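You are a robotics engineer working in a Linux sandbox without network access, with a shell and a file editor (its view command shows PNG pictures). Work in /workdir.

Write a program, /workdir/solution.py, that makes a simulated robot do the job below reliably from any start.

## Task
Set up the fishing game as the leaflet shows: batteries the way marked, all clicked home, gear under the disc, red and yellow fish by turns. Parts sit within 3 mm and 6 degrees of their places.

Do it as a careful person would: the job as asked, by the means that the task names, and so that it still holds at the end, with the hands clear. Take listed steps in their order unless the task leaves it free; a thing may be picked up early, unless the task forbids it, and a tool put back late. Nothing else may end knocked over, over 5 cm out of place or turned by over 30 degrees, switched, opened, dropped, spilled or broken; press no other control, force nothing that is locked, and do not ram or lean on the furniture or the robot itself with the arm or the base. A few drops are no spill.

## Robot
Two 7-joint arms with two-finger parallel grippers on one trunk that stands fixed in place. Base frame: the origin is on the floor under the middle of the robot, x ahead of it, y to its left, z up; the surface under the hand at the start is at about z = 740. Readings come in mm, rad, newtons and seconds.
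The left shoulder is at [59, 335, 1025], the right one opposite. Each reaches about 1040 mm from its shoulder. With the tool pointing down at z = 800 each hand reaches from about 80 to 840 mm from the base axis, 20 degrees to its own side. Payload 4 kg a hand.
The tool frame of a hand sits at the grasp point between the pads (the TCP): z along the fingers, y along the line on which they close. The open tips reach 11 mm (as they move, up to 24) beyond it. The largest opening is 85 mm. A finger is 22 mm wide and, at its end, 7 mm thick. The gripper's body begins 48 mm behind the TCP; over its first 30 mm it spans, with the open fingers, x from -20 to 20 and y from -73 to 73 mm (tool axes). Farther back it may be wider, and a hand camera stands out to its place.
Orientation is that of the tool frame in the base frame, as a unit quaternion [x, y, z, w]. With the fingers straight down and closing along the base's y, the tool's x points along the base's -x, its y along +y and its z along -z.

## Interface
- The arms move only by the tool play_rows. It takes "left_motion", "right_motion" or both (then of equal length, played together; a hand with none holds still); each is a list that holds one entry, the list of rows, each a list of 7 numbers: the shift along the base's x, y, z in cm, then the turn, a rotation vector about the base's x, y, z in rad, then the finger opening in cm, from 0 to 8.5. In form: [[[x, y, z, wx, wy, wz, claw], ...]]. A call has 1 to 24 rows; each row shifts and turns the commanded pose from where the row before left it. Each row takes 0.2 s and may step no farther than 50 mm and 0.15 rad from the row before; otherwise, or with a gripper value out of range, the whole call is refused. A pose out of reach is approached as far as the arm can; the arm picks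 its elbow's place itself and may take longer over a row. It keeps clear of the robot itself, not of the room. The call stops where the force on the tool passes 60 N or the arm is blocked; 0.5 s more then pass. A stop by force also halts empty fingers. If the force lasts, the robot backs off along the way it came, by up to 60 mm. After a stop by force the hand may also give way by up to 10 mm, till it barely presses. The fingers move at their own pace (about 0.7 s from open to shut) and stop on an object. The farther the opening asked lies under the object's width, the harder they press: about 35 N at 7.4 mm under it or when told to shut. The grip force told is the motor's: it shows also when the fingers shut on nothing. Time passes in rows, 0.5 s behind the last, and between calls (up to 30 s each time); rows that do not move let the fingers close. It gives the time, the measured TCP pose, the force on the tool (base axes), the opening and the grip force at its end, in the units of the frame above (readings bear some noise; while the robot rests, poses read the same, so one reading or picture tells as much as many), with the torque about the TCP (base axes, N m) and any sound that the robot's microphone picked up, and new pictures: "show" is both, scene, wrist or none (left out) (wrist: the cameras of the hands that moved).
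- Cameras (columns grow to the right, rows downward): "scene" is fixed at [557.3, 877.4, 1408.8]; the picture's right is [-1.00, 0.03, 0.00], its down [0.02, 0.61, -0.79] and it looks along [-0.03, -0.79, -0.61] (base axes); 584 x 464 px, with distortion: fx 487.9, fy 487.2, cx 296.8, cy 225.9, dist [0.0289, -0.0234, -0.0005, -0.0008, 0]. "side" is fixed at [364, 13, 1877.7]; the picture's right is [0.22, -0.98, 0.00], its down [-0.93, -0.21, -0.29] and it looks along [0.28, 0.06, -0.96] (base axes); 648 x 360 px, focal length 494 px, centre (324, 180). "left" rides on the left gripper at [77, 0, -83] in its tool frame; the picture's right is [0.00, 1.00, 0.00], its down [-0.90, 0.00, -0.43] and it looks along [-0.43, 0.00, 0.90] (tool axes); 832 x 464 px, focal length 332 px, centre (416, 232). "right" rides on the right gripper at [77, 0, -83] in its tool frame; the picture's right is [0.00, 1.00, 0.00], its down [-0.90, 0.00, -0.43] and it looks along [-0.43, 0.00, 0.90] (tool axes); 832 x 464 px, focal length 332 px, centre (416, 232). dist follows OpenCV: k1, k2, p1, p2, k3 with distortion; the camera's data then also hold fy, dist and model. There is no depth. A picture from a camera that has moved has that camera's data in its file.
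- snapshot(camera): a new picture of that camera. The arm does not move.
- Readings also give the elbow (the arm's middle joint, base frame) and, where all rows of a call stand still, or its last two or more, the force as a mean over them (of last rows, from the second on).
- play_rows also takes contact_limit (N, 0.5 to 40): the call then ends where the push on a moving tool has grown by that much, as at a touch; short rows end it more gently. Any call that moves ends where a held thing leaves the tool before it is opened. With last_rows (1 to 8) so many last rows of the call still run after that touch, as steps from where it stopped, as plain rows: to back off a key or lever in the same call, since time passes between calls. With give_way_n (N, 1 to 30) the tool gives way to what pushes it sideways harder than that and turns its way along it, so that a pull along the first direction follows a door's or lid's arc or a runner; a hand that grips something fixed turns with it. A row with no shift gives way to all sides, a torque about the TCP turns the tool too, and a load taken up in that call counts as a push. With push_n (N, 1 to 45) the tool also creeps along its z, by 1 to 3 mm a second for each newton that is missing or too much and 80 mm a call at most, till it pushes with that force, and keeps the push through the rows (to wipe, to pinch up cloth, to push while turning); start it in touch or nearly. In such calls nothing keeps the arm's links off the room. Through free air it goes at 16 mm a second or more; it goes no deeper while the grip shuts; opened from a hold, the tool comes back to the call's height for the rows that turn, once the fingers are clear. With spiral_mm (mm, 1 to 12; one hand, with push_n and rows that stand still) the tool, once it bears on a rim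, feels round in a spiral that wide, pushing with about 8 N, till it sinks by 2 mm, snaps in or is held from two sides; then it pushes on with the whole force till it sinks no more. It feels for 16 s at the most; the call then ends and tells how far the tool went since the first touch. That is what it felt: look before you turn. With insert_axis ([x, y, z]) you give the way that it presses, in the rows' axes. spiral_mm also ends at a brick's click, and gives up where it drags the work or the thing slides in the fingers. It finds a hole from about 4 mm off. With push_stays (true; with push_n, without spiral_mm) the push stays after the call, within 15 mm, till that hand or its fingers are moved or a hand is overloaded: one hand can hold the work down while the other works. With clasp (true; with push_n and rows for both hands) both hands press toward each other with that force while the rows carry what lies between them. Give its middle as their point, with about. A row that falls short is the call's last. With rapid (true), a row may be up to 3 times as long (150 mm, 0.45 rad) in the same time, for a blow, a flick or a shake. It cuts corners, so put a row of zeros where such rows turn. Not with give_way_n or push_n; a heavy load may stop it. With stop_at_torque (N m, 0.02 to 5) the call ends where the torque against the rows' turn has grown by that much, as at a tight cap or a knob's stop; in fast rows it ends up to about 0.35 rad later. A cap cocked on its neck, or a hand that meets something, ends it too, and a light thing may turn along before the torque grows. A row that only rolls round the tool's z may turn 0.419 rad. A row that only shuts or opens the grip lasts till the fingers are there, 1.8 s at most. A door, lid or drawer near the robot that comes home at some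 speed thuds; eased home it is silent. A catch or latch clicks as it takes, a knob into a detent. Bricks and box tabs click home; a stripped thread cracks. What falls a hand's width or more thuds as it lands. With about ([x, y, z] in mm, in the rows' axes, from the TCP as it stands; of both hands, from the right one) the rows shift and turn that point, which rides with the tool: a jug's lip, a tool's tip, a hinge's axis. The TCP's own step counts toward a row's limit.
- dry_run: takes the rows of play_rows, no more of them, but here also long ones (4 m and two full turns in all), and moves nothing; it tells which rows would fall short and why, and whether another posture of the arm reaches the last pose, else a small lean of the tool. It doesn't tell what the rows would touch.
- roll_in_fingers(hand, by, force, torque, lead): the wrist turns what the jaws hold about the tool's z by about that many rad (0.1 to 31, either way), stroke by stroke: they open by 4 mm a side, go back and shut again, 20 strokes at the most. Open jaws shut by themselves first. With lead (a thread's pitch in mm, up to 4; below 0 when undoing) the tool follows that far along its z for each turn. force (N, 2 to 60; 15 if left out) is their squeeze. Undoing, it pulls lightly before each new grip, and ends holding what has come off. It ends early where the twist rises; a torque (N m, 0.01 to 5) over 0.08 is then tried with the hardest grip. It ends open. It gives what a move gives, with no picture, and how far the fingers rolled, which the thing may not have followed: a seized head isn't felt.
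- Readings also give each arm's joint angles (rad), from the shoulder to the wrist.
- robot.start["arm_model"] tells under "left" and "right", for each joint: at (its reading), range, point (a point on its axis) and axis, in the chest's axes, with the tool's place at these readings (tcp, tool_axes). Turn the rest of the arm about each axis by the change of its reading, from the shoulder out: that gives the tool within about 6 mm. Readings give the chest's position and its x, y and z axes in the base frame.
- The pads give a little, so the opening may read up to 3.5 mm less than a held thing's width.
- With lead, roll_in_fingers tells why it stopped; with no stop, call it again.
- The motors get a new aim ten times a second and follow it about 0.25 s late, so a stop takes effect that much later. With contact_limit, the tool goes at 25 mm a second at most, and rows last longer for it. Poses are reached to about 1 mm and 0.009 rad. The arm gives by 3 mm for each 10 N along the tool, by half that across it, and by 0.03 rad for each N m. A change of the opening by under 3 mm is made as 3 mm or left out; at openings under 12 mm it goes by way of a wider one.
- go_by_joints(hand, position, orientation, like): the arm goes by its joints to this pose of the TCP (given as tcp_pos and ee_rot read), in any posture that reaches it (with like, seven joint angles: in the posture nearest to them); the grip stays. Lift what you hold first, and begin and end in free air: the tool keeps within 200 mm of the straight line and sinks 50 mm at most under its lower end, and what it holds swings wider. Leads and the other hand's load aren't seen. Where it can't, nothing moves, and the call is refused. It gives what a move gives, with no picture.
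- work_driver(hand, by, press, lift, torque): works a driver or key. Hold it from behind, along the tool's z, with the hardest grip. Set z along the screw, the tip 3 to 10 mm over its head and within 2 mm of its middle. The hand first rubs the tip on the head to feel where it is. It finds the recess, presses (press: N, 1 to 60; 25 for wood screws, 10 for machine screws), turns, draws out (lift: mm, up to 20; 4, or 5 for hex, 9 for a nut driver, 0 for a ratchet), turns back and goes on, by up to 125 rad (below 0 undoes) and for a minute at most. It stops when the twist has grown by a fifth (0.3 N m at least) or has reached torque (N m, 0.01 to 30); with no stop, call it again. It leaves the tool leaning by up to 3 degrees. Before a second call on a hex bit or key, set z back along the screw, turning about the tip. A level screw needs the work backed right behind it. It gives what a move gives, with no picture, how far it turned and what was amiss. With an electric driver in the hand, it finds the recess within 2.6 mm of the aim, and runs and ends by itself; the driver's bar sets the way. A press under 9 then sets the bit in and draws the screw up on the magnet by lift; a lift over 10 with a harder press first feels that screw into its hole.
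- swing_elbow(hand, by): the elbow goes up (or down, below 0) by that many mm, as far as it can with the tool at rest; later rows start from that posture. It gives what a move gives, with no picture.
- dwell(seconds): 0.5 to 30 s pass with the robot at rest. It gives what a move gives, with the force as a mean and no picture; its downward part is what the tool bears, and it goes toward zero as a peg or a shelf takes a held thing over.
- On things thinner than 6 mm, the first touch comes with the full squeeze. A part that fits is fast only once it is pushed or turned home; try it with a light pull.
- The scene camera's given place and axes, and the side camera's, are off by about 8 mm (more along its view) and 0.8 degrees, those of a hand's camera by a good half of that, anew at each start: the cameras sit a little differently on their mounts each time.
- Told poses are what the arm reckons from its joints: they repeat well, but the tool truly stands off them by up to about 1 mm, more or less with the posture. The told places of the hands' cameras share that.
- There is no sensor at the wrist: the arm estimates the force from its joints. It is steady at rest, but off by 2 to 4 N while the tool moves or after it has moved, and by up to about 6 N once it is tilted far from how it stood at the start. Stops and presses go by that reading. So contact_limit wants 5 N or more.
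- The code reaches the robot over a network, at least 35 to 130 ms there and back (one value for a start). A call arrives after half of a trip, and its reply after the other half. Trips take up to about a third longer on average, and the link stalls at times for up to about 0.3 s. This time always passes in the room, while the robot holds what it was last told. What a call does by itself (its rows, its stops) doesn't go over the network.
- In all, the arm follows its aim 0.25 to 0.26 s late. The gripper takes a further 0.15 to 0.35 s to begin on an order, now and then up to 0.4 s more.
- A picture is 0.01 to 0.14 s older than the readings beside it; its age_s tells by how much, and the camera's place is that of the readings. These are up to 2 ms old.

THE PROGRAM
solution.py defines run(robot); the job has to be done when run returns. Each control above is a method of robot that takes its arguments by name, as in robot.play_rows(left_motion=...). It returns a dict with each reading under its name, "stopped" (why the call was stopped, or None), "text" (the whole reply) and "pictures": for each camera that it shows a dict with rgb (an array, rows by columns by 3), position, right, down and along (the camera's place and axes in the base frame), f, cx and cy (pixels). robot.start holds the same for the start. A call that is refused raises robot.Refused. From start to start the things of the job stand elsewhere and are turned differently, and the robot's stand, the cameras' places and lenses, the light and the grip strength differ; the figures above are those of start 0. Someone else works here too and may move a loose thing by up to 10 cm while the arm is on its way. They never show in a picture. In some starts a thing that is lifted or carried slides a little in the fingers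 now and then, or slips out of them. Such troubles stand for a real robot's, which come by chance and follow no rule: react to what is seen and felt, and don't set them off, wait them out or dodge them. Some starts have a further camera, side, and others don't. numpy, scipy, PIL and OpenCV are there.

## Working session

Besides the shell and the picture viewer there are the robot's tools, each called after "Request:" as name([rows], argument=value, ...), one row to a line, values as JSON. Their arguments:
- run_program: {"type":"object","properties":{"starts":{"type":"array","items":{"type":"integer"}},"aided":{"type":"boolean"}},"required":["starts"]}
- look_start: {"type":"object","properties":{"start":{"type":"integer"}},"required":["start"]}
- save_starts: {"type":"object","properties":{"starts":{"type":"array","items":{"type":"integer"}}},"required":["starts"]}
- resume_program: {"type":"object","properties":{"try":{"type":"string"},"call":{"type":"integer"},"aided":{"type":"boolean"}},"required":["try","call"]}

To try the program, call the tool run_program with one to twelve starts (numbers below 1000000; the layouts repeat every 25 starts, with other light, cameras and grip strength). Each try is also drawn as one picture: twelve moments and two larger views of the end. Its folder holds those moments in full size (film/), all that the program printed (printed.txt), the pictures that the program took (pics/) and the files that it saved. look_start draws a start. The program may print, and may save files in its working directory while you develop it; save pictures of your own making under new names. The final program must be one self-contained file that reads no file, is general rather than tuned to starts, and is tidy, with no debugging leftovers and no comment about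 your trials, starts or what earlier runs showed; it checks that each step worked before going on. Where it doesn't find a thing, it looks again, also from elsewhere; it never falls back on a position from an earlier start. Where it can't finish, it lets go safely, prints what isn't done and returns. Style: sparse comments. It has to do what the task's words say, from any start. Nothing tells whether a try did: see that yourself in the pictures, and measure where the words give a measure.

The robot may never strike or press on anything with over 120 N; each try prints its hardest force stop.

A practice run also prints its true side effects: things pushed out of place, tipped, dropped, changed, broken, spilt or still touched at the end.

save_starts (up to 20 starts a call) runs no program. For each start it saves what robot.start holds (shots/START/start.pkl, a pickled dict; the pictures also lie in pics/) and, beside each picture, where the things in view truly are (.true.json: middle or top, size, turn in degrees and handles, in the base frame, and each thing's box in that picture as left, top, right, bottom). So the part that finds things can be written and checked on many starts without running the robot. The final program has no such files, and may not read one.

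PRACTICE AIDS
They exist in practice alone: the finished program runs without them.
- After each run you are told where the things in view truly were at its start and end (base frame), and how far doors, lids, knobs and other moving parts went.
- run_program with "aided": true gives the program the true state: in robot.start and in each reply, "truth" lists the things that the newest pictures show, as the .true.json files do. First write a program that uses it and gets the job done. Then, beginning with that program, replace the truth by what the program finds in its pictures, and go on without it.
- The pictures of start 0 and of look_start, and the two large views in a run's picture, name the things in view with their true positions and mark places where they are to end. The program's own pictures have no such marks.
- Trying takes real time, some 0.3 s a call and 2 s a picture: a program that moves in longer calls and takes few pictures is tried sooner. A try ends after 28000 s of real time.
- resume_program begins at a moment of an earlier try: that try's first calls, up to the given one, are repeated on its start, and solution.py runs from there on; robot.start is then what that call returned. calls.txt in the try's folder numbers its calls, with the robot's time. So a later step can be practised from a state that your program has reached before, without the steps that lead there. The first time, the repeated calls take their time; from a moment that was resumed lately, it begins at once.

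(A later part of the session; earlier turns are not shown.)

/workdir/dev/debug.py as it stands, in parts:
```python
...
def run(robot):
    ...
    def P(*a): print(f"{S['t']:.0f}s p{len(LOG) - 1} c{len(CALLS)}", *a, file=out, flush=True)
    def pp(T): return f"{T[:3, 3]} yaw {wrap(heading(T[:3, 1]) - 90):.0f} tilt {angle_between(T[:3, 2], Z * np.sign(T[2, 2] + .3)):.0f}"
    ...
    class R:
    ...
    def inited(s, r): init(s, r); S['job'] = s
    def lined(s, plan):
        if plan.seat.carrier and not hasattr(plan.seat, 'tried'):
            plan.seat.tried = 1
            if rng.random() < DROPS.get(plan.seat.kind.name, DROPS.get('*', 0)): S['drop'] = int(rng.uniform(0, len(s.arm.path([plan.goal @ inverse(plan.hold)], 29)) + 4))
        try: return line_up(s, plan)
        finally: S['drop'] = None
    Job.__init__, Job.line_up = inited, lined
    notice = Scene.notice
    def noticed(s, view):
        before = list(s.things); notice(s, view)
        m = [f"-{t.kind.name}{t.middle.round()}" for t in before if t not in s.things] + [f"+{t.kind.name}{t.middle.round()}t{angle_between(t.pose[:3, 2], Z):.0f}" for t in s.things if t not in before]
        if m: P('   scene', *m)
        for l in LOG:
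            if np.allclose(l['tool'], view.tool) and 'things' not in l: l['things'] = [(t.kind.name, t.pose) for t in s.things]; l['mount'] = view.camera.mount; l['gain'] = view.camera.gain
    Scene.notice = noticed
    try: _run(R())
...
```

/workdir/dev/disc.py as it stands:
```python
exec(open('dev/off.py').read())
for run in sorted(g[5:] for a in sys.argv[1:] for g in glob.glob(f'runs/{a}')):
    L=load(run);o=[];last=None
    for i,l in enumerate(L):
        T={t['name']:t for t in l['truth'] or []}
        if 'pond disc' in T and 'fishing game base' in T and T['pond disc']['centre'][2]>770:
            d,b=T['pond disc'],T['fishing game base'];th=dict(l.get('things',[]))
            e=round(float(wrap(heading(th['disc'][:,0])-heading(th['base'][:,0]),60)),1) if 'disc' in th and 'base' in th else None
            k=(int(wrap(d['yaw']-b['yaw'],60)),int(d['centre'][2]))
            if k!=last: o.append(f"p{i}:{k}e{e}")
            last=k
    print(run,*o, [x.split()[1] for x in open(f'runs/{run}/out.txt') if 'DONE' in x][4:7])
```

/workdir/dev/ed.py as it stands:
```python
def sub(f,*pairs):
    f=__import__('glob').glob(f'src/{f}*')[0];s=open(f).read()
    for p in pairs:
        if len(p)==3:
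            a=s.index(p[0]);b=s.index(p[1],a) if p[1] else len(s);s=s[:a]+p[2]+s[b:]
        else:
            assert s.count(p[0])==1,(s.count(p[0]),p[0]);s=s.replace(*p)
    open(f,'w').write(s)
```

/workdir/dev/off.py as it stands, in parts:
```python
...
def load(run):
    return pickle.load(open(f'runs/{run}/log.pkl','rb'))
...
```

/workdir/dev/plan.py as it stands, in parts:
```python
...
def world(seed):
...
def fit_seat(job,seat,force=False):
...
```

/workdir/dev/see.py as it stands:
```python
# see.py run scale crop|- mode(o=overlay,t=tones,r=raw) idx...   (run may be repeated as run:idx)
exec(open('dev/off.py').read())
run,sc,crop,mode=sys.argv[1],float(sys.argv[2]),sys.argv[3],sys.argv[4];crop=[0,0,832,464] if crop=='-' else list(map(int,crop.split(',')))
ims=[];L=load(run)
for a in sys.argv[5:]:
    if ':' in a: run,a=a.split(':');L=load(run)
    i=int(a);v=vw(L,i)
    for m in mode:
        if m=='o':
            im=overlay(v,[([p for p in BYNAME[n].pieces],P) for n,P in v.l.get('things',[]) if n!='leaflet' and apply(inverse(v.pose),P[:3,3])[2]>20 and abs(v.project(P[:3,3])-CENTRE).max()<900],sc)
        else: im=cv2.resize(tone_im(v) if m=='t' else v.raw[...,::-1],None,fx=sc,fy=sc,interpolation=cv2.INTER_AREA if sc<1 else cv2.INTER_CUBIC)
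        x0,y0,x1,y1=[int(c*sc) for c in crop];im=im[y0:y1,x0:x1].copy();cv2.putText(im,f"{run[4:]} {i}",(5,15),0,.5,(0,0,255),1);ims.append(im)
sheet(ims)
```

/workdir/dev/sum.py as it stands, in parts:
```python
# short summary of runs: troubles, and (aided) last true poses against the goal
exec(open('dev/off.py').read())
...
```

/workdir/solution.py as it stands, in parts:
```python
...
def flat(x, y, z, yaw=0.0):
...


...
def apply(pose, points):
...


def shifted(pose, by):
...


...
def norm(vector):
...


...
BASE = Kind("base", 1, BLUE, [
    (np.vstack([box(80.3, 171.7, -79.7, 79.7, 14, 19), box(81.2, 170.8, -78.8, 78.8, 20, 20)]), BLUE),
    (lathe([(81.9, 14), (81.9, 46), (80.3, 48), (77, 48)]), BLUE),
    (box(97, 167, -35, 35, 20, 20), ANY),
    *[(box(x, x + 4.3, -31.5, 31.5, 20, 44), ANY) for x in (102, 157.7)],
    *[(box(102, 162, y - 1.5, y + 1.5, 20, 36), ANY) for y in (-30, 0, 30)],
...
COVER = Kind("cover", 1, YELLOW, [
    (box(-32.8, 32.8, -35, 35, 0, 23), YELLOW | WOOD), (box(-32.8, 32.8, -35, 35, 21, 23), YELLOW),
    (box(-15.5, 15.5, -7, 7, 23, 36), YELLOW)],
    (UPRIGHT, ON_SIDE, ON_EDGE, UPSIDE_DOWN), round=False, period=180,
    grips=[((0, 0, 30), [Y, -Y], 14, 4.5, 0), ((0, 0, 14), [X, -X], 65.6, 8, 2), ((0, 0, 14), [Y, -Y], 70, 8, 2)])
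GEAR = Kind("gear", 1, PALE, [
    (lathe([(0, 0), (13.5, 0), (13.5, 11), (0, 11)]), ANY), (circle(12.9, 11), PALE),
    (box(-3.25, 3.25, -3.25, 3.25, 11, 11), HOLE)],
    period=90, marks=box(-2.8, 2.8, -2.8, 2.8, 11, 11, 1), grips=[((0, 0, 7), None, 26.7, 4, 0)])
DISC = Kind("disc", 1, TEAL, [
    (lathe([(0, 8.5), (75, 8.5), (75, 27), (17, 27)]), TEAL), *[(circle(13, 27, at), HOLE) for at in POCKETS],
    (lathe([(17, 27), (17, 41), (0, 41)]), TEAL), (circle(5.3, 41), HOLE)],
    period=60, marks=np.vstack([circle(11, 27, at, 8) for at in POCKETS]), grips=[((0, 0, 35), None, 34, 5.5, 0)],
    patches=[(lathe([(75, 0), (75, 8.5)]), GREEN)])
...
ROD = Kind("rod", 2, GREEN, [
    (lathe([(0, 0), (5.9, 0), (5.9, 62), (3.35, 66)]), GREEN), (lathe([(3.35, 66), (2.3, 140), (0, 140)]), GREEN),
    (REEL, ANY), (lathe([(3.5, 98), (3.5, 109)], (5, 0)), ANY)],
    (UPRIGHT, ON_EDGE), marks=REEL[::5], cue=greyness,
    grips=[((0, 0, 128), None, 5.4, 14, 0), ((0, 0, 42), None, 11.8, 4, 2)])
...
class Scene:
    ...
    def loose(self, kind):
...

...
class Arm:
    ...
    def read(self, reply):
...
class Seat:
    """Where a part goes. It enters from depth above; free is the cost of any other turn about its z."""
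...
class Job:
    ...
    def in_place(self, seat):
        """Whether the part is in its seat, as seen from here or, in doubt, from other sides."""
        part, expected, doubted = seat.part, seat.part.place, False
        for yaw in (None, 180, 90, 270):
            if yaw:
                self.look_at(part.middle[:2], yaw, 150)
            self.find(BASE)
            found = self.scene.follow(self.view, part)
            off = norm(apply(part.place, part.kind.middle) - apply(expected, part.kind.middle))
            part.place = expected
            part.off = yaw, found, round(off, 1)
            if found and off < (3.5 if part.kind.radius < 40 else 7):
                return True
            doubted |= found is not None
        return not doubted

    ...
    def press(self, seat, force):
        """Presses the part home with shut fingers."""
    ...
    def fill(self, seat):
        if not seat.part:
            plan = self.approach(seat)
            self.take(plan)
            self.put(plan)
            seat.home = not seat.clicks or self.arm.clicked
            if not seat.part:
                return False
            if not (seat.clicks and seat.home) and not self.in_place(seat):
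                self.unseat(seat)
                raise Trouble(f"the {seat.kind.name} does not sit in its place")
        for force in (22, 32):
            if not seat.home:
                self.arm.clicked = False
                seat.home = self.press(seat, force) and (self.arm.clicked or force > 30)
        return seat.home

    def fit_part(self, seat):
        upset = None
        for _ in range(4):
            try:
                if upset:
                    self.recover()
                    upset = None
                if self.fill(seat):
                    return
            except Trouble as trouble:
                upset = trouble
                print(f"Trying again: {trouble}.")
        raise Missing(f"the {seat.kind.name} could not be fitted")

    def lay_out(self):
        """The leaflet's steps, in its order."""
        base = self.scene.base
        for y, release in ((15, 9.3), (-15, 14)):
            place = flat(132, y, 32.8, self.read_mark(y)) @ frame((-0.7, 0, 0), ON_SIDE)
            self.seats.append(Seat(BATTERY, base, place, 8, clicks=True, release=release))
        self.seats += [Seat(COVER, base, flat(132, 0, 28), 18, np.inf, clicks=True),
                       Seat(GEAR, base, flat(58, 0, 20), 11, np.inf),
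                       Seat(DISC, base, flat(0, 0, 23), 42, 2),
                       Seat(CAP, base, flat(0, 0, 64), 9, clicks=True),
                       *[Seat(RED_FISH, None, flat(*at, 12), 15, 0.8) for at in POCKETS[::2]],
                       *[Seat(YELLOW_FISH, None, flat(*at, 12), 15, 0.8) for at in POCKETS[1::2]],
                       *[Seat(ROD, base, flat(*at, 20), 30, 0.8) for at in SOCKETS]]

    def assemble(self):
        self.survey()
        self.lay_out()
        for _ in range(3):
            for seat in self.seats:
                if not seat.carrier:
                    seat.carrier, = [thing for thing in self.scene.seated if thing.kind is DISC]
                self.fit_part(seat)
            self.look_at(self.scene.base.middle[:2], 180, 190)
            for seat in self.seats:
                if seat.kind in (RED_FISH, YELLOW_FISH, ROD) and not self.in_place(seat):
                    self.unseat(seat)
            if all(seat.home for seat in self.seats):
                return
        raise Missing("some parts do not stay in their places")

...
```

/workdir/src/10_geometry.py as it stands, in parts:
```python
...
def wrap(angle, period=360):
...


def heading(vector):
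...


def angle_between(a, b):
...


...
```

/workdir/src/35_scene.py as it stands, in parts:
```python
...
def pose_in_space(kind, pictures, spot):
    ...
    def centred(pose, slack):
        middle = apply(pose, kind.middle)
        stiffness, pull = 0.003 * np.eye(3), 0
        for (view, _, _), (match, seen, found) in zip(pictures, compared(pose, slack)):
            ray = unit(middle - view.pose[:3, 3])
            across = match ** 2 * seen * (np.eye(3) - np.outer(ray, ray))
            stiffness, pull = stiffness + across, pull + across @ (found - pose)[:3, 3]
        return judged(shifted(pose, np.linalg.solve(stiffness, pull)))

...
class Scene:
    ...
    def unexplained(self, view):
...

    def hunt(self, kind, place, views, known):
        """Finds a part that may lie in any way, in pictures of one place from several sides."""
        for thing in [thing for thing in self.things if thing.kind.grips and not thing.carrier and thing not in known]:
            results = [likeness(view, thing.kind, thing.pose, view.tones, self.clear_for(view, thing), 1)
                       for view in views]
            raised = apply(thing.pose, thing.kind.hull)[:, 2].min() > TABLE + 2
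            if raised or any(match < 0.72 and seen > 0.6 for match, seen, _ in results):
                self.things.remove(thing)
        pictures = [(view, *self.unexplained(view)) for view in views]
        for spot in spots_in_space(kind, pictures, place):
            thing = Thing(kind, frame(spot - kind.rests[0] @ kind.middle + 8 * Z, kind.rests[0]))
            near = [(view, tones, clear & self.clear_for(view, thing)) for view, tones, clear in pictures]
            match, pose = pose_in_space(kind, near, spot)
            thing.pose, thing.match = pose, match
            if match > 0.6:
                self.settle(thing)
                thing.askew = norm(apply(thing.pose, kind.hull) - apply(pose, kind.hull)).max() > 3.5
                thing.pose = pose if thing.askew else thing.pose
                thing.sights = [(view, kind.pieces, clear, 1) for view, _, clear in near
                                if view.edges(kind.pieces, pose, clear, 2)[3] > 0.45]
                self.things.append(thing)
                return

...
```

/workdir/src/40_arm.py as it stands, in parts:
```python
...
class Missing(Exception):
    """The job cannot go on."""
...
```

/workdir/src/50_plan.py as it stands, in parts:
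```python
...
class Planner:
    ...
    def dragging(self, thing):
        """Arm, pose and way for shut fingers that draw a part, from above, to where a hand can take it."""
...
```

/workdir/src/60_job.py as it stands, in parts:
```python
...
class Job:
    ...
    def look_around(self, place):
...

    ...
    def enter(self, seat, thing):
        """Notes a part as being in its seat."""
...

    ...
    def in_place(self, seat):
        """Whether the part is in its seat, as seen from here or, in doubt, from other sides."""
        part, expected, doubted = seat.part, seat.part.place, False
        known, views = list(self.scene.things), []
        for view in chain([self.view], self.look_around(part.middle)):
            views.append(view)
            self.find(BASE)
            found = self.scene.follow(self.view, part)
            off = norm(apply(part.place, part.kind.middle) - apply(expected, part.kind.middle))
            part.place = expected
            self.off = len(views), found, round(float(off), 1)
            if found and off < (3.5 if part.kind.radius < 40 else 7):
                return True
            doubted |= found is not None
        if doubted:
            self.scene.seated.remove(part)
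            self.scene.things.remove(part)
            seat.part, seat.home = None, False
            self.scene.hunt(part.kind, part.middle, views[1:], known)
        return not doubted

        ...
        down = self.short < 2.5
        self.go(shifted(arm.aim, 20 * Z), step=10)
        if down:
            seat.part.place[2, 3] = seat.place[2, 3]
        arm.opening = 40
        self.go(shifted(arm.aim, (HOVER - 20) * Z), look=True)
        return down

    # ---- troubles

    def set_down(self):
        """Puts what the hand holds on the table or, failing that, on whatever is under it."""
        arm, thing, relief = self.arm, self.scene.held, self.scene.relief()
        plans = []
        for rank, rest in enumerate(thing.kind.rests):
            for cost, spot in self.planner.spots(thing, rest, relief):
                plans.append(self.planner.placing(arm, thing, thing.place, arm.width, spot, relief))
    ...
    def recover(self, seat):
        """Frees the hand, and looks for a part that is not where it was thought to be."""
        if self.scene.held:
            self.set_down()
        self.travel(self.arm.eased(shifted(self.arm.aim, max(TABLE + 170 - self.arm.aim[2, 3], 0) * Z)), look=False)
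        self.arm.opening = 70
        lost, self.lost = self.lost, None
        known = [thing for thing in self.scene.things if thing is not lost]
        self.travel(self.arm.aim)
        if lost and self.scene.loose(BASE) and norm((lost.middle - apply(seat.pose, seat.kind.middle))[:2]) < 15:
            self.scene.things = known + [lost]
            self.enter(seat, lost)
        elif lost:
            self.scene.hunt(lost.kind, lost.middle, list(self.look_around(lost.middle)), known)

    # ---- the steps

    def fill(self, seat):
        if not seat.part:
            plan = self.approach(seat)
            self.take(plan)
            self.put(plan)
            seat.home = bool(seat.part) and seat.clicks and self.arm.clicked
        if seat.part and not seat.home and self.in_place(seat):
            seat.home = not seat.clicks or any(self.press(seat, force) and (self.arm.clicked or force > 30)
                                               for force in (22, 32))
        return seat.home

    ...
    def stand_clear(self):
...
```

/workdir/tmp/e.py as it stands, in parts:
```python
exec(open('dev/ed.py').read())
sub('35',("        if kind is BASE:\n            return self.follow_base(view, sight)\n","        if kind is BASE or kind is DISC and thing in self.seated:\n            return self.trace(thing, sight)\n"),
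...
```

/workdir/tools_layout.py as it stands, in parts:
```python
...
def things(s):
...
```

```bash
cd /workdir && python - <<'E'
exec(open('dev/ed.py').read())
sub('35',('''        pictures = [(view, *self.unexplained(view)) for view in views]
''','''        if any(thing not in known for thing in self.loose(kind)):
            return
        pictures = [(view, *self.unexplained(view)) for view in views]
'''))
sub('60',("Seat(DISC, base, flat(0, 0, 23), 42, 2)","Seat(DISC, base, flat(0, 0, 23), 42, np.inf)"),
("        known, views = list(self.scene.things), []\n","        n = 0\n"),("            views.append(view)\n","            n += 1\n"),("len(views), found","n, found"),
("        for view in chain([self.view], self.look_around(part.middle)):","        for _ in chain([self.view], self.look_around(part.middle)):"),
("        if doubted:\n","        return not doubted",""),
("        if lost and self.scene.loose(BASE) and norm(","    # ---- the steps",'''        if not lost:
            return
        over_seat = self.scene.loose(BASE) and norm((lost.middle - apply(seat.pose, seat.kind.middle))[:2]) < 15
        if over_seat and lost.kind not in (GEAR, DISC):
            self.scene.things = [thing for thing in self.scene.things if thing in known] + [lost]
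            self.enter(seat, lost)
        else:
            self.scene.hunt(lost.kind, lost.middle, list(self.look_around(lost.middle)), known)

    def unseat(self, seat):
        """Gives up a part that does not sit as it should, and finds out how it lies."""
        part, seat.part, seat.home = seat.part, None, False
        self.scene.seated.remove(part)
        self.scene.things = known = [thing for thing in self.scene.things if thing is not part]
        print(f"The {part.kind.name} does not sit in its place.")
        self.scene.hunt(part.kind, part.middle, known=known[:], views=list(self.look_around(part.middle)))

'''),
("        if seat.part and not seat.home and self.in_place(seat):","    def fit_part(",'''        if seat.part and not seat.home:
            seat.home = self.in_place(seat) and (not seat.clicks or self.click_home(seat))
            if not seat.home:
                self.unseat(seat)
        return seat.home

'''),
("    # ---- troubles",'''    def click_home(self, seat):
        return self.press(seat, 22) and self.arm.clicked or self.press(seat, 32)

    # ---- troubles'''),
("ROD):\n                    self.in_place(seat)\n","ROD) and not self.in_place(seat):\n                    self.unseat(seat)\n"),
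("            self.scene.hunt(lost.kind, lost.middle, list(self.look_around(lost.middle)), known)\n","            self.seek(lost, known)\n"),
("        self.scene.hunt(part.kind, part.middle, known=known[:], views=list(self.look_around(part.middle)))\n",
'''        self.seek(part, self.scene.things[:])

    def seek(self, part, known):
        self.scene.hunt(part.kind, part.middle, list(self.look_around(part.middle)), known)
'''),("self.scene.things = known = [","self.scene.things = ["))
E
cat > build.sh <<'E'
#!/bin/bash
cd /workdir; cat src/*.py > solution.py
if [ "$1" != final ]; then cat dev/debug.py >> solution.py; echo "DROPS = dict(${1:-})" >> solution.py; fi
python3 -m py_compile solution.py && wc -l solution.py
E
./build.sh "{'rod':1}" && cat > tmp/t.py <<'E'
exec(open('dev/plan.py').read())
job,rng=world(0);sc=job.scene
for s in job.seats[:2]: fit_seat(job,s,True)
th,=sc.loose(COVER);t=time.time();a,tool,way=job.planner.dragging(th);print(a.name,pp(tool),way,time.time()-t)
th.pose=shifted(th.pose,way);print(fit_seat(job,job.seats[2]))
for run,i in(('013_start107',105),('014_start222',104)):
    job,rng=world(int(run[-3:])%25);sc=job.scene
    for s in job.seats[:-1]: fit_seat(job,s,True)
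    th,=sc.loose(ROD);th.pose,=[P for n,P in load(run)[i]['things'] if n=='rod' and P[2,2]<.5]
    t=time.time();a,tool,way=job.planner.dragging(th);print(a.name,pp(tool),way,time.time()-t)
    t=time.time();print(fit_seat(job,job.seats[-1]),time.time()-t)
E
python tmp/t.py
```

```text
1839 solution.py
right [ 807. -195.  801.] y-177 t10 [-18.54  57.06   0.  ] 1.0929644107818604
(['4.1l w14 [ 781. -129.  789.] y108 t40 > [740.  31. 817.] y179 t40'], False)
right [ 575. -132.  781.] y-177 t0 [-107.8    -6.51    0.  ] 1.2288939952850342
(['7.1l w5 [ 506. -137.  768.] y3 t30 > [696. 145. 895.] y90 t60'], False) 3.8527917861938477
left [402. -27. 783.] y20 t20 [ -18.1  -106.47    0.  ] 2.983159065246582
(['5.9r w11.8 [396. -39. 769.] y-100 t33 > [460.  67. 813.] y152 t60'], False) 0.2468128204345703
```

```bash
cd /workdir && python - <<'E'
s=open('dev/debug.py').read()
s=s.replace("    notice = Scene.notice","""    fit_part = Job.fit_part
    def fitted(s, seat):
        if hasattr(seat, 'gave_up'): raise Missing('gave up')
        try: fit_part(s, seat)
        except Missing as e:
            if not DROPS or seat.kind is DISC: raise
            seat.gave_up = 1; P('TROUBLE GAVE UP', e); s.stand_clear()
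    Job.fit_part = fitted
    notice = Scene.notice""",1)
open('dev/debug.py','w').write(s)
E
./build.sh "{'rod':1}"
```

```text
1847 solution.py
```

Request:
run_program(starts=[200], aided=true)

```text
start 200: the program ran to its end; ended at 1534 s after 466 calls; force stops 0; side effects: none; picture: runs/015_start200/film.png
truly, at the start (base frame, mm): fishing game base middle [660.0, 31.0, 776.0], turned -1.0 degrees; drive gear middle [548.0, -182.0, 745.0], turned 152.0 degrees; pond disc middle [531.0, 250.0, 760.0], turned -56.0 degrees; red toy fish middle [705.0, 251.0, 760.0], turned -62.0 degrees; yellow toy fish middle [750.0, 196.0, 760.0], turned -113.0 degrees; red toy fish middle [691.0, 395.0, 760.0], turned -59.0 degrees; yellow toy fish middle [539.0, 475.0, 760.0], turned -135.0 degrees; red toy fish middle [748.0, 367.0, 760.0], turned 152.0 degrees; yellow toy fish middle [849.0, 415.0, 760.0], turned 150.0 degrees; toy fishing rod middle [715.0, -208.0, 820.0], turned -88.0 degrees; toy fishing rod middle [716.0, -264.0, 820.0], turned -88.0 degrees; round battery middle [739.0, -425.0, 753.0], turned 21.0 degrees; round battery middle [717.0, -345.0, 753.0], turned -37.0 degrees; battery cover middle [803.0, -195.0, 758.0], turned 108.0 degrees; hub cap middle [894.0, -239.0, 749.0], turned -29.0 degrees
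truly, at the end (base frame, mm): fishing game base middle [660.0, 31.0, 776.0], turned -1.0 degrees; drive gear middle [677.0, 31.0, 765.0], turned 178.0 degrees; pond disc middle [618.0, 32.0, 783.0], turned -60.0 degrees; red toy fish middle [591.0, 79.0, 795.0], turned -3.0 degrees; yellow toy fish middle [565.0, 32.0, 795.0], turned -3.0 degrees; red toy fish middle [672.0, 33.0, 795.0], turned 0.0 degrees; yellow toy fish middle [644.0, 79.0, 795.0], turned -1.0 degrees; red toy fish middle [592.0, -14.0, 795.0], turned 0.0 degrees; yellow toy fish middle [646.0, -15.0, 795.0], turned 127.0 degrees; toy fishing rod middle [767.0, 91.0, 830.0], turned 50.0 degrees; toy fishing rod middle [872.0, -124.0, 747.0], turned -163.0 degrees; round battery middle [751.0, 45.0, 773.0], turned -1.0 degrees; round battery middle [750.0, 15.0, 773.0], turned -1.0 degrees; battery cover middle [750.0, 30.0, 786.0], turned 179.0 degrees; hub cap middle [619.0, 32.0, 814.0], turned -30.0 degrees; parts holder middle [664.0, -238.0, 760.0], turned -88.0 degrees
Trying again: the disc is not between the fingers.
Trying again: the rod has slipped out of the fingers.
Trying again: the rod cannot be lined up as it is held.
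Trying again: the right arm stopped short.
Trying again: the right arm stopped short.
Trying again: no hand can take the rod.
Trying again: the fingers did not close on the rod.
Trying again: the right arm stopped short.
Trying again: the rod has slipped out of the fingers.
Trying again: the right arm stopped short.
Trying again: the right arm stopped short.
Stopped: the right arm stopped short. Not fitted: rod.
```

```bash
cd /workdir && N=6 python dev/sum.py '015*'; grep -A4 DRAG runs/015_start200/out.txt | head -6| cut -c1-220;  awk '/INJECT/{f=1} f' runs/015_start200/out.txt | grep -v 'swing_elbow\|row 1$' | cut -c1-230 | awk 'NR<36 || /TROUB|HUNT|STOP|put|DRAG/' | head -60
```

```text
015_start200 1534s p187 c466 END done 13 TABLE 6 shorts ['2.4'] lined 17 press 4
     340s p54 c125 TROUBLE in take the disc is not between the fingers [531.7 250.6 792.7] yaw -176 tilt 0 w 47.2
     361s p58 c131   HUNT disc [532. 250. 760.] (0s) (np.float64(0.9866829940303077), np.float64(0.7134898962315674)) askew False [609.2 218.1 739.9] yaw 7 tilt 0 TRUE d[-0.8 
     700s p113 c266 TROUBLE in line_up the rod has slipped out of the fingers [ 725.9 -207.5 1047.6] yaw 114 tilt 26 w 0.0
     722s p117 c272   HUNT rod [ 725. -205.  978.] (12s) 0.9404021246549663 askew False [ 715.4 -244.4  755.7] yaw 41 tilt 90 TRUE d[-0.5 -0.2  2.7] yaw -49.0 tilt 90
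     765s p123 c282 TROUBLE in line_up the rod cannot be lined up as it is held [764.   93.  942.7] yaw -141 tilt 30 w 5.6
     877s p136 c319 TROUBLE in line_up the right arm stopped short [ 706.3 -134.7  939. ] yaw -68 tilt 41 w 5.2
908s p141 c333   DRAG (3s) right [ 778.4 -140.2  784.4] yaw -123 tilt 20 [  5.  -23.5   0. ]
928s p142 c335 swing_elbow {'hand': 'right', 'by': 200}
928s p142 c335    TEXT right hand out of reach, approached as far as the arm can: row 1
940s p143 c340   plan rod inf (12.4s) [772.3 -98.7 746.7] yaw 102 tilt 90
940s p143 c340   DRAG (4s) right [ 786.2 -163.5  784.5] yaw -123 tilt 20 [  4.8 -23.5   0. ]
970s p144 c345   plan rod inf (12.5s) [ 781.5 -121.3  746.9] yaw 100 tilt 90
695s p113 c264 INJECT rod
700s p113 c266 TROUBLE in line_up the rod has slipped out of the fingers [ 725.9 -207.5 1047.6] yaw 114 tilt 26 w 0.0
704s p114 c268    scene +rod[ 705. -254.  820.]t0
713s p116 c270    scene +rod[ 663. -290.  756.]t90
722s p117 c272   HUNT rod [ 725. -205.  978.] (12s) 0.9404021246549663 askew False [ 715.4 -244.4  755.7] yaw 41 tilt 90 TRUE d[-0.5 -0.2  2.7] yaw -49.0 tilt 90
722s p117 c272   plan rod 3.1 (1.0s) right w 5.4 [ 715.7 -209.1  889. ] yaw -164 tilt 30 -> seat [763.9  94.  899.2] yaw -141 tilt 30 | thing [ 717.3 -208.6  749.8] yaw -89 tilt 0 TRUE d[ 2.4  0.4 -0.2] yaw -88.0 tilt 0
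741s p118 c273    scene -rod[ 701. -212.  820.]
741s p118 c273   plan rod 1.9 (0.8s) right w 5.4 [ 716.7 -206.9  889.1] yaw 123 tilt 30 -> seat [764.2  93.  899. ] yaw -151 tilt 30 | thing [ 717.6 -208.3  749.8] yaw -87 tilt 0 TRUE d[ 2.6  0.7 -0.2] yaw -88.0 tilt 0
746s p119 c274   plan rod 1.7 (0.8s) right w 5.4 [ 716.3 -206.4  889.1] yaw 129 tilt 30 -> seat [764.5  92.6 899. ] yaw -136 tilt 30 | thing [ 717.4 -207.7  749.9] yaw -96 tilt 0 TRUE d[ 2.4  1.2 -0.1] yaw -88.0 tilt 0
754s p121 c278    held [ 717.1 -207.9  750. ] yaw -91 tilt 0 TRUE d[2.5 0.9 0. ] yaw -88.0 tilt 0
756s p121 c279  took w 5.6
761s p122 c280    held [765.3  94.5 832.6] yaw -1 tilt 0 TRUE d[-0.6  2.4 -0.4] yaw 2.0 tilt 0
765s p123 c282    held [765.2  94.7 803.5] yaw -1 tilt 0 TRUE d[0.3 2.6 0.5] yaw 2.0 tilt 0
765s p123 c282 TROUBLE in line_up the rod cannot be lined up as it is held [764.   93.  942.7] yaw -141 tilt 30 w 5.6
772s p124 c283    held [409.5  15.1 757.3] yaw -60 tilt 0 TRUE d[1.4 1.4 0.3] yaw -57.0 tilt 1
772s p124 c283   lined 0.0 [73.0, 0.66] [618.4  32.4 740. ] yaw -1 tilt 0 TRUE d[0.4 0.5 0.5] yaw -1.0 tilt 0
781s p125 c288  put rod short 0.1 TRUE d[2.2 1.5 0. ] yaw -57.0 tilt 0
786s p126 c290   plan rod 1.5 (1.6s) left w 5.4 [412.2  14.5 879.8] yaw 101 tilt 20 -> seat [766.   93.7 899.6] yaw 149 tilt 21 | thing [407.6  15.7 740.2] yaw -49 tilt 2 TRUE d[3.  1.8 0.2] yaw -57.0 tilt 0
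800s p127 c293   plan rod 1.0 (0.7s) left w 5.4 [412.2  14.5 879.8] yaw 101 tilt 20 -> seat [765.4  93.4 899.6] yaw 149 tilt 21 | thing [407.6  15.7 740.2] yaw -49 tilt 2 TRUE d[3.  1.8 0.2] yaw -57.0 tilt 0
800s p127 c293   plan rod 1.5 (1.1s) left w 5.4 [412.4  14.4 879.8] yaw -94 tilt 20 -> seat [765.5  93.4 899.7] yaw -46 tilt 21 | thing [407.6  15.7 740.2] yaw -49 tilt 2 TRUE d[3.  1.8 0.2] yaw -57.0 tilt 0
809s p128 c295   plan rod 1.0 (1.3s) left w 5.4 [409.5  14.9 879.6] yaw -88 tilt 20 -> seat [765.6  93.3 899.7] yaw -46 tilt 20 | thing [409.5  14.4 739.9] yaw -43 tilt 0 TRUE d[ 2.5  1.5 -0.1] yaw -57.0 tilt 0
818s p130 c299    held [409.9  13.5 740.2] yaw -67 tilt 0 TRUE d[2.  0.6 0.2] yaw -57.0 tilt 0
820s p130 c300  took w 5.2
829s p131 c302    held [765.3  91.6 833.2] yaw 40 tilt 0 TRUE d[-1.   1.9  0.2] yaw 50.0 tilt 0
833s p132 c304    held [764.3  93.7 803.7] yaw 40 tilt 0 TRUE d[-1.4  1.5 -0.3] yaw 50.0 tilt 0
833s p132 c304   lined 0.9 [87.0, 0.98] [618.3  32.2 739.8] yaw -1 tilt 0 TRUE d[0.3 0.5 0.3] yaw -1.0 tilt 0
845s p133 c309  put rod short 0.4 TRUE d[-1.7  2.7 -0.3] yaw 50.0 tilt 0
845s p133 c309  in_place True rod (1, True, 0.8)
845s p133 c309 DONE rod cpu 35
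845s p133 c309   plan rod 3.9 (0.3s) right w 5.4 [ 613.4 -324.8  767. ] yaw -141 tilt 30 -> seat [763.  -45.5 889.5] yaw 91 tilt 60 | thing [ 714.2 -243.2  755.8] yaw 39 tilt 90 TRUE d[-2.2  3.8  2.8] yaw -49.0 tilt 90
860s p134 c312   plan rod 3.6 (0.3s) right w 5.4 [ 616.7 -329.8  766.7] yaw -139 tilt 30 -> seat [754.4 -26.9 889.5] yaw -41 tilt 60 | thing [ 715.3 -245.4  755.5] yaw 40 tilt 90 TRUE d[0.1 0.  2.5] yaw -49.0 tilt 90
867s p136 c316    held [ 717.1 -244.4  756.7] yaw 40 tilt 90 TRUE d[-0.4  0.5  2.7] yaw -49.0 tilt 90
869s p136 c317  took w 5.2
869s p136 c317 INJECT rod
877s p136 c319 TROUBLE in line_up the right arm stopped short [ 706.3 -134.7  939. ] yaw -68 tilt 41 w 5.2
880s p137 c320 TROUBLE in line_up the right arm stopped short [ 705.3 -135.8  939.7] yaw -68 tilt 41 w 5.2
896s p139 c327 TROUBLE in recover the right arm stopped short [ 711.8 -128.   917.3] yaw -93 tilt 32 w 70.4
908s p141 c333   DRAG (3s) right [ 778.4 -140.2  784.4] yaw -123 tilt 20 [  5.  -23.5   0. ]
940s p143 c340   DRAG (4s) right [ 786.2 -163.5  784.5] yaw -123 tilt 20 [  4.8 -23.5   0. ]
970s p144 c345   DRAG (4s) right [ 794.1 -186.3  784.7] yaw -125 tilt 20 [  4.4 -23.6   0. ]
1000s p145 c350   DRAG (4s) right [ 802.8 -212.5  784.9] yaw -126 tilt 20 [  3.7 -23.7   0. ]
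1029s p146 c355   DRAG (4s) right [ 802.6 -235.6  785.1] yaw -129 tilt 20 [  2.6 -23.9   0. ]
1059s p147 c360   DRAG (4s) right [ 806.9 -260.3  784.5] yaw -131 tilt 20 [  1.6 -23.9   0. ]
1088s p148 c365   DRAG (3s) right [ 813.4 -278.2  784.2] yaw -130 tilt 20 [  2.3 -23.9   0. ]
1129s p151 c372   DRAG (4s) right [ 822.8 -300.6  784.2] yaw 144 tilt 20 [  3.8 -23.7   0. ]
1162s p153 c378   DRAG (4s) right [ 826.1 -319.4  784.6] yaw 144 tilt 20 [  3.6 -23.7   0. ]
1190s p154 c383   DRAG (4s) right [ 831.  -340.2  784.6] yaw 145 tilt 20 [  4.1 -23.6   0. ]
1219s p155 c388 TROUBLE in approach no hand can take the rod [ 835.5 -363.7  849.4] yaw 145 tilt 20 w 49.6
1255s p159 c396 TROUBLE in take the fingers did not close on the rod [ 836.5 -435.1  773.1] yaw 102 tilt 35 w 18.0
1278s p163 c402   HUNT rod [ 837. -366.  746.] (0s) (np.float64(0.8449704142011835), np.float64(0.6844964479732554)) askew False [ 823.7 -297.   746.1] yaw 101 tilt 90 TRUE d[-1.3  0.2 -0.9] yaw -169.0 tilt 90
1278s p163 c402   DRAG (4s) right [ 836.3 -361.8  784.4] yaw 26 tilt 20 [  4.5 -23.6   0. ]
1328s p166 c410   DRAG (5s) right [ 840.6 -385.2  784.7] yaw 161 tilt 20 [  4.4 -23.6   0. ]
1364s p169 c417   DRAG (4s) right [ 845.7 -408.5  784.7] yaw 176 tilt 20 [  4.4 -23.6   0. ]
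1410s p173 c426   DRAG (3s) right [ 854.3 -396.5  781.4] yaw 173 tilt 20 [-41.6  99.6   0. ]
1446s p177 c437 TROUBLE in approach the right arm stopped short [ 713.7 -210.3  944.8] yaw 121 tilt 20 w 24.8
1482s p182 c450    STOP stopped in row 12 (right hand): the held thing left the tool; the commanded pose is now the measured one
1482s p182 c450 TROUBLE in line_up the rod has slipped out of the fingers [ 776.1 -131.7  863.5] yaw -97 tilt 39 w 2.8
1494s p184 c454 TROUBLE in recover the right arm stopped short [ 776.8 -113.4  927.5] yaw -141 tilt 17 w 70.0
1513s p186 c459 TROUBLE in approach the right arm stopped short [ 777.5 -116.6  925.4] yaw -143 tilt 17 w 70.0
1513s p186 c459 TROUBLE GAVE UP the rod could not be fitted
```

```bash
cd /workdir && grep 'plan cover' runs/015_start200/out.txt | cut -c1-200; cat > dev/calls.py <<'E'
exec(open('dev/off.py').read())
S,C=pickle.load(open(f'runs/{sys.argv[1]}/calls.pkl','rb'))
for i in range(int(sys.argv[2]),int(sys.argv[3])+1):
    n,k,r=C[i-1];a='left' if 'left_motion' in k or k.get('hand')=='left' else 'right';R=Rotation.from_quat(r[a+'_ee_rot']).as_matrix()
    print(i,n[:5],len(k.get(a+'_motion',[[]])[0]),np.round(r[a+'_tcp_pos'],1).tolist(),f"y{wrap(heading(R[:,1])-90):.0f} t{angle_between(R[:,2],-Z):.0f}",'j',np.degrees(r[a+'_joint angles']).astype(int).tolist(),'el',np.round(r[a+'_elbow']).astype(int).tolist(),'F',np.round(r[a+'_contact_force']).astype(int).tolist(),'w',r[a+'_width'],(r['stopped'] or '')[:40],r['text'][-45:])
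E
python dev/calls.py 015_start200 316 328; python dev/calls.py 015_start200 435 437; python dev/calls.py 015_start200 448 455;python dev/see.py 015_start200 0.7 - o 115 136 138 159 182 183
```

```text
200s p32 c72   plan cover 10.6 (2.1s) right w 65.6 [ 803.5 -195.7  764.5] yaw -161 tilt 10 -> TABLE [424.4 -14.8 764.6] yaw 165 tilt 10 | thing [ 803.5 -195.7  740. ] yaw 109 tilt 0 TRUE d[ 0.5 -0.7 -
207s p33 c73   plan cover 10.2 (2.2s) right w 65.6 [ 803.5 -194.9  764.5] yaw -162 tilt 10 -> TABLE [424.4 -14.8 764.6] yaw 165 tilt 10 | thing [ 803.5 -194.9  740. ] yaw 108 tilt 0 TRUE d[ 0.5  0.1 -
214s p34 c75   plan cover 10.2 (2.1s) right w 65.6 [ 803.5 -195.3  764.4] yaw -161 tilt 10 -> TABLE [424.4 -14.8 764.6] yaw 165 tilt 10 | thing [ 803.5 -195.3  739.9] yaw 109 tilt 0 TRUE d[ 0.5 -0.3 -
246s p39 c89   plan cover 1.4 (0.1s) left w 14 [425.4 -10.9 791.1] yaw 75 tilt 20 -> seat [745.7  30.4 819.1] yaw 180 tilt 20 | thing [424.5 -14.5 739.8] yaw 75 tilt 0 TRUE d[ 0.5  0.5 -0.2] yaw 75.0 
258s p40 c91   plan cover 0.9 (0.1s) left w 14 [425.4 -11.2 791.1] yaw 75 tilt 20 -> seat [747.   30.7 819.1] yaw 179 tilt 20 | thing [424.5 -14.8 739.8] yaw 75 tilt 0 TRUE d[ 0.5  0.2 -0.2] yaw 75.0 
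316 play_ 3 [616.5, -329.3, 766.6] y-140 t30 j [148, -49, 156, 107, -37, 12, 94] el [340, -481, 1301] F [1, 2, -1] w 5.2  
317 play_ 5 [616.5, -329.4, 802.5] y-140 t30 j [149, -44, 157, 106, -33, 17, 88] el [320, -464, 1327] F [1, 2, -3] w 5.2  
318 play_ 21 [706.3, -134.7, 939.0] y-68 t41 j [175, -70, 93, 82, 110, 97, 29] el [454, -350, 1172] F [0, 3, 0] w 5.2 injected 
319 play_ 21 [706.3, -134.7, 939.0] y-68 t41 j [175, -70, 93, 82, 110, 97, 29] el [454, -350, 1172] F [0, 3, 0] w 5.2 injected 
320 play_ 18 [705.3, -135.8, 939.7] y-68 t41 j [175, -70, 93, 82, 110, 98, 29] el [454, -351, 1172] F [0, 3, 0] w 5.2  he shoulder); short by 27.0 mm and 0.052 rad)
321 play_ 24 [705.7, -135.5, 858.9] y-68 t41 j [175, -76, 98, 86, 115, 94, 23] el [468, -352, 1126] F [0, 2, 0] w 5.2 stopped in row 23 (right hand): the forc 
322 play_ 3 [705.7, -135.8, 859.0] y-68 t41 j [175, -76, 98, 86, 115, 94, 23] el [468, -352, 1126] F [-1, 2, 0] w 14.8  
323 play_ 6 [705.2, -135.8, 910.4] y-68 t41 j [175, -72, 96, 84, 111, 96, 26] el [458, -352, 1159] F [-1, 1, 0] w 14.8  
324 swing 0 [705.3, -135.8, 910.2] y-68 t41 j [175, -71, 97, 84, 110, 95, 26] el [457, -351, 1164] F [-1, 1, 0] w 14.8  each, approached as far as the arm can: row 1
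325 play_ 6 [705.3, -135.7, 916.3] y-68 t41 j [175, -70, 96, 83, 110, 95, 26] el [456, -351, 1168] F [0, 1, -2] w 70.4  
326 swing 0 [705.3, -135.7, 916.2] y-68 t41 j [175, -70, 96, 83, 110, 95, 26] el [456, -351, 1168] F [0, 1, -2] w 70.4  each, approached as far as the arm can: row 1
327 play_ 18 [711.8, -128.0, 917.3] y-93 t32 j [175, -73, 90, 74, 105, 96, 16] el [460, -351, 1153] F [0, 2, -1] w 70.4  the shoulder); short by 6.0 mm and 0.122 rad)
328 play_ 3 [711.6, -127.8, 917.3] y-93 t32 j [175, -73, 90, 74, 105, 96, 16] el [460, -351, 1153] F [1, 2, -1] w 70.4  
435 play_ 14 [713.7, -210.4, 944.6] y121 t20 j [175, -71, 89, 50, 95, 107, -101] el [457, -350, 1164] F [-1, 1, -1] w 18.0  
436 swing 0 [713.7, -210.3, 944.8] y121 t20 j [175, -71, 89, 50, 95, 107, -101] el [457, -350, 1165] F [-1, 1, -1] w 18.0  each, approached as far as the arm can: row 1
437 play_ 12 [713.7, -210.3, 944.8] y121 t20 j [175, -71, 89, 50, 95, 107, -101] el [457, -350, 1165] F [-1, 1, -1] w 24.8  he shoulder); short by 25.0 mm and 0.052 rad)
448 play_ 3 [823.5, -342.5, 772.2] y-68 t33 j [172, -70, 141, 57, 78, 59, 60] el [455, -363, 1167] F [-1, 1, -1] w 10.8  
449 play_ 5 [823.1, -342.9, 808.5] y-68 t33 j [172, -68, 139, 56, 77, 61, 63] el [448, -367, 1185] F [1, 3, -2] w 10.8  
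450 play_ 17 [776.1, -131.7, 863.5] y-97 t39 j [156, -76, 106, 58, 41, 54, 66] el [439, -481, 1129] F [2, 1, -3] w 2.8 stopped in row 12 (right hand): the held heard: thud
451 play_ 4 [776.2, -132.1, 910.4] y-97 t39 j [156, -73, 104, 55, 40, 58, 65] el [434, -475, 1153] F [0, 3, -5] w 2.4  
452 swing 0 [776.1, -131.7, 910.1] y-97 t40 j [169, -58, 155, 54, -18, 55, 95] el [413, -377, 1249] F [2, 4, -3] w 2.4  each, approached as far as the arm can: row 1
453 play_ 5 [776.0, -131.8, 909.8] y-97 t40 j [169, -58, 155, 54, -18, 55, 95] el [413, -377, 1249] F [2, 4, -3] w 70.0  
454 play_ 16 [776.8, -113.4, 927.5] y-141 t17 j [175, -73, 91, 36, 73, 85, 4] el [461, -352, 1151] F [0, 2, -2] w 70.0  the shoulder); short by 3.0 mm and 0.105 rad)
455 play_ 3 [776.8, -113.2, 927.7] y-141 t17 j [175, -73, 91, 36, 73, 85, 4] el [461, -351, 1151] F [0, 2, -3] w 70.0  
```

View /workdir/tmp/a.png

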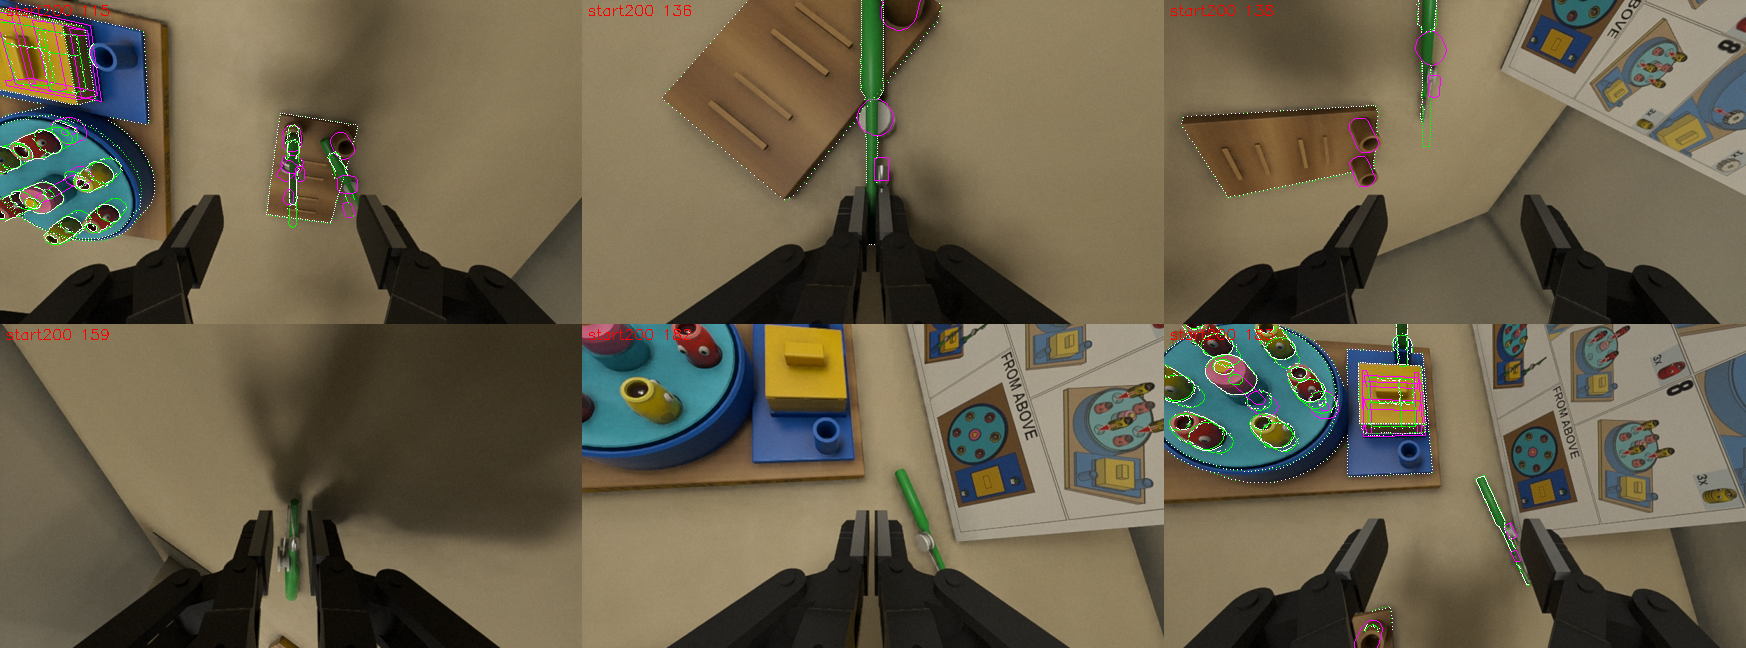

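```bash
cd /workdir && python - <<'E'
exec(open('dev/off.py').read())
st=pickle.load(open('shots/0/start.pkl','rb'))
for a in('left','right'):
    m=st['arm_model'][a];J=m['joints'] if 'joints' in m else m
    print(a,[np.degrees(j['range']).round().tolist() for j in J])
for run in sorted(glob.glob('runs/01[1345]*')):
    S,C=pickle.load(open(f'{run}/calls.pkl','rb'));o=[]
    for a in('left','right'):
        J=np.degrees([r[a+'_joint angles'] for n,k,r in C]);o+=[a[0],abs(J[:,[0,2,4]]).max(0).astype(int).tolist(),int(J[:,1].min()),int(J[:,5].min())]
        for i in np.flatnonzero((abs(J[1:,0])>100)&(abs(J[:-1,0])<=100))[:2]: o+=[f"c{i+2}",np.round(C[i][2][a+'_tcp_pos'][:2]),np.round(C[i+1][2][a+'_tcp_pos'][:2]),J[i+1,:3].round()]
    print(run[5:],*o)
S,C=pickle.load(open('runs/014_start214/calls.pkl','rb'))
for a in('left','right'): print(np.degrees(C[-1][2][a+'_joint angles']).round(),C[-1][2][a+'_tcp_pos'])
E
```

```text
Traceback (most recent call last):
  File "<stdin>", line 5, in <module>
TypeError: string indices must be integers, not 'str'
```

```bash
cd /workdir && cat > dev/joints.py <<'E'
exec(open('dev/off.py').read())
for run in sorted(g for a in sys.argv[1:] for g in glob.glob(f'runs/{a}')):
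    S,C=pickle.load(open(f'{run}/calls.pkl','rb'));o=[]
    for a in('left','right'):
        J=np.degrees([r[a+'_joint angles'] for n,k,r in C]);o+=[a[0],abs(J[:,[0,2,4]]).max(0).astype(int).tolist(),int(J[:,1].min()),int(J[:,5].min())]
        for i in np.flatnonzero((abs(J[1:,0])>100)&(abs(J[:-1,0])<=100))[:2]: o+=[f"c{i+2}",np.round(C[i][2][a+'_tcp_pos'][:2]),np.round(C[i+1][2][a+'_tcp_pos'][:2]),J[i+1,:3].round()]
    print(run[5:],*o)
E
python dev/joints.py '01[345]*'; python - <<'E'
exec(open('dev/off.py').read())
st=pickle.load(open('shots/0/start.pkl','rb'))
print(str(st['arm_model']['right'])[:1300]); print(st['arm_model']['left'].get('range'))
S,C=pickle.load(open('runs/014_start214/calls.pkl','rb'))
for a in('left','right'): print(np.degrees(C[-1][2][a+'_joint angles']).round(),C[-1][2][a+'_tcp_pos'])
E
```

```text
013_start107 l [45, 33, 29] 6 33 r [69, 45, 35] 6 36
014_start200 l [40, 33, 32] 7 33 r [70, 47, 34] 5 36
014_start201 l [81, 69, 47] 6 35 r [60, 65, 44] 6 22
014_start203 l [75, 54, 34] 3 28 r [81, 84, 39] 6 23
014_start210 l [73, 53, 35] 7 26 r [84, 84, 41] 8 16
014_start212 l [63, 39, 36] 6 46 r [44, 46, 34] 6 42
014_start213 l [68, 57, 46] 6 31 r [69, 66, 46] 6 25
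014_start214 l [61, 34, 30] 6 37 r [59, 46, 35] 7 33
014_start222 l [46, 25, 21] 6 34 r [89, 58, 50] 6 28
015_start200 l [57, 46, 53] 6 28 r [175, 169, 115] -83 12 c311 [ 351. -500.] [ 614. -324.] [141. -45. 143.]
{'at': [-0.30665, 0.57264, -0.97913, 1.45316, 0.47438, 1.36904, 2.44835], 'range': [[-3.05433, 3.05433], [-2.19911, 2.19911], [-3.05433, 3.05433], [0.03491, 2.53073], [-3.05433, 3.05433], [-2.04204, 2.04204], [-3.05433, 3.05433]], 'point': [[60.0, -330.0, -128.4], [58.4, -335.1, 0.0], [165.1, -375.6, 176.8], [270.7, -405.3, 356.5], [424.5, -270.1, 317.4], [504.2, -203.6, 296.0], [503.6, -203.3, 128.6]], 'axis': [[0.0, 0.0, 1.0], [0.3019, 0.9533, 0.0], [-0.5166, 0.1636, -0.8405], [-0.4967, 0.7423, 0.4498], [-0.7533, -0.6261, 0.2014], [-0.6388, 0.7694, 0.0026], [0.0025, -0.0013, 1.0]], 'slides': [False, False, False, False, False, False, False], 'tcp': [503.3, -203.1, -13.5], 'tool_axes': [[-1.0, 0.0004, 0.0025], [0.0004, 1.0, 0.0013], [-0.0025, 0.0013, -1.0]]}
[[-3.05433, 3.05433], [-2.19911, 2.19911], [-3.05433, 3.05433], [0.03491, 2.53073], [-3.05433, 3.05433], [-2.04204, 2.04204], [-3.05433, 3.05433]]
[ -6.   7.  28. 109.  -4.  65. 125.] [350.3, 499.5, 999.5]
[-45.   8. -16. 108.   2.  65. 119.] [349.2, -501.4, 999.4]
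```

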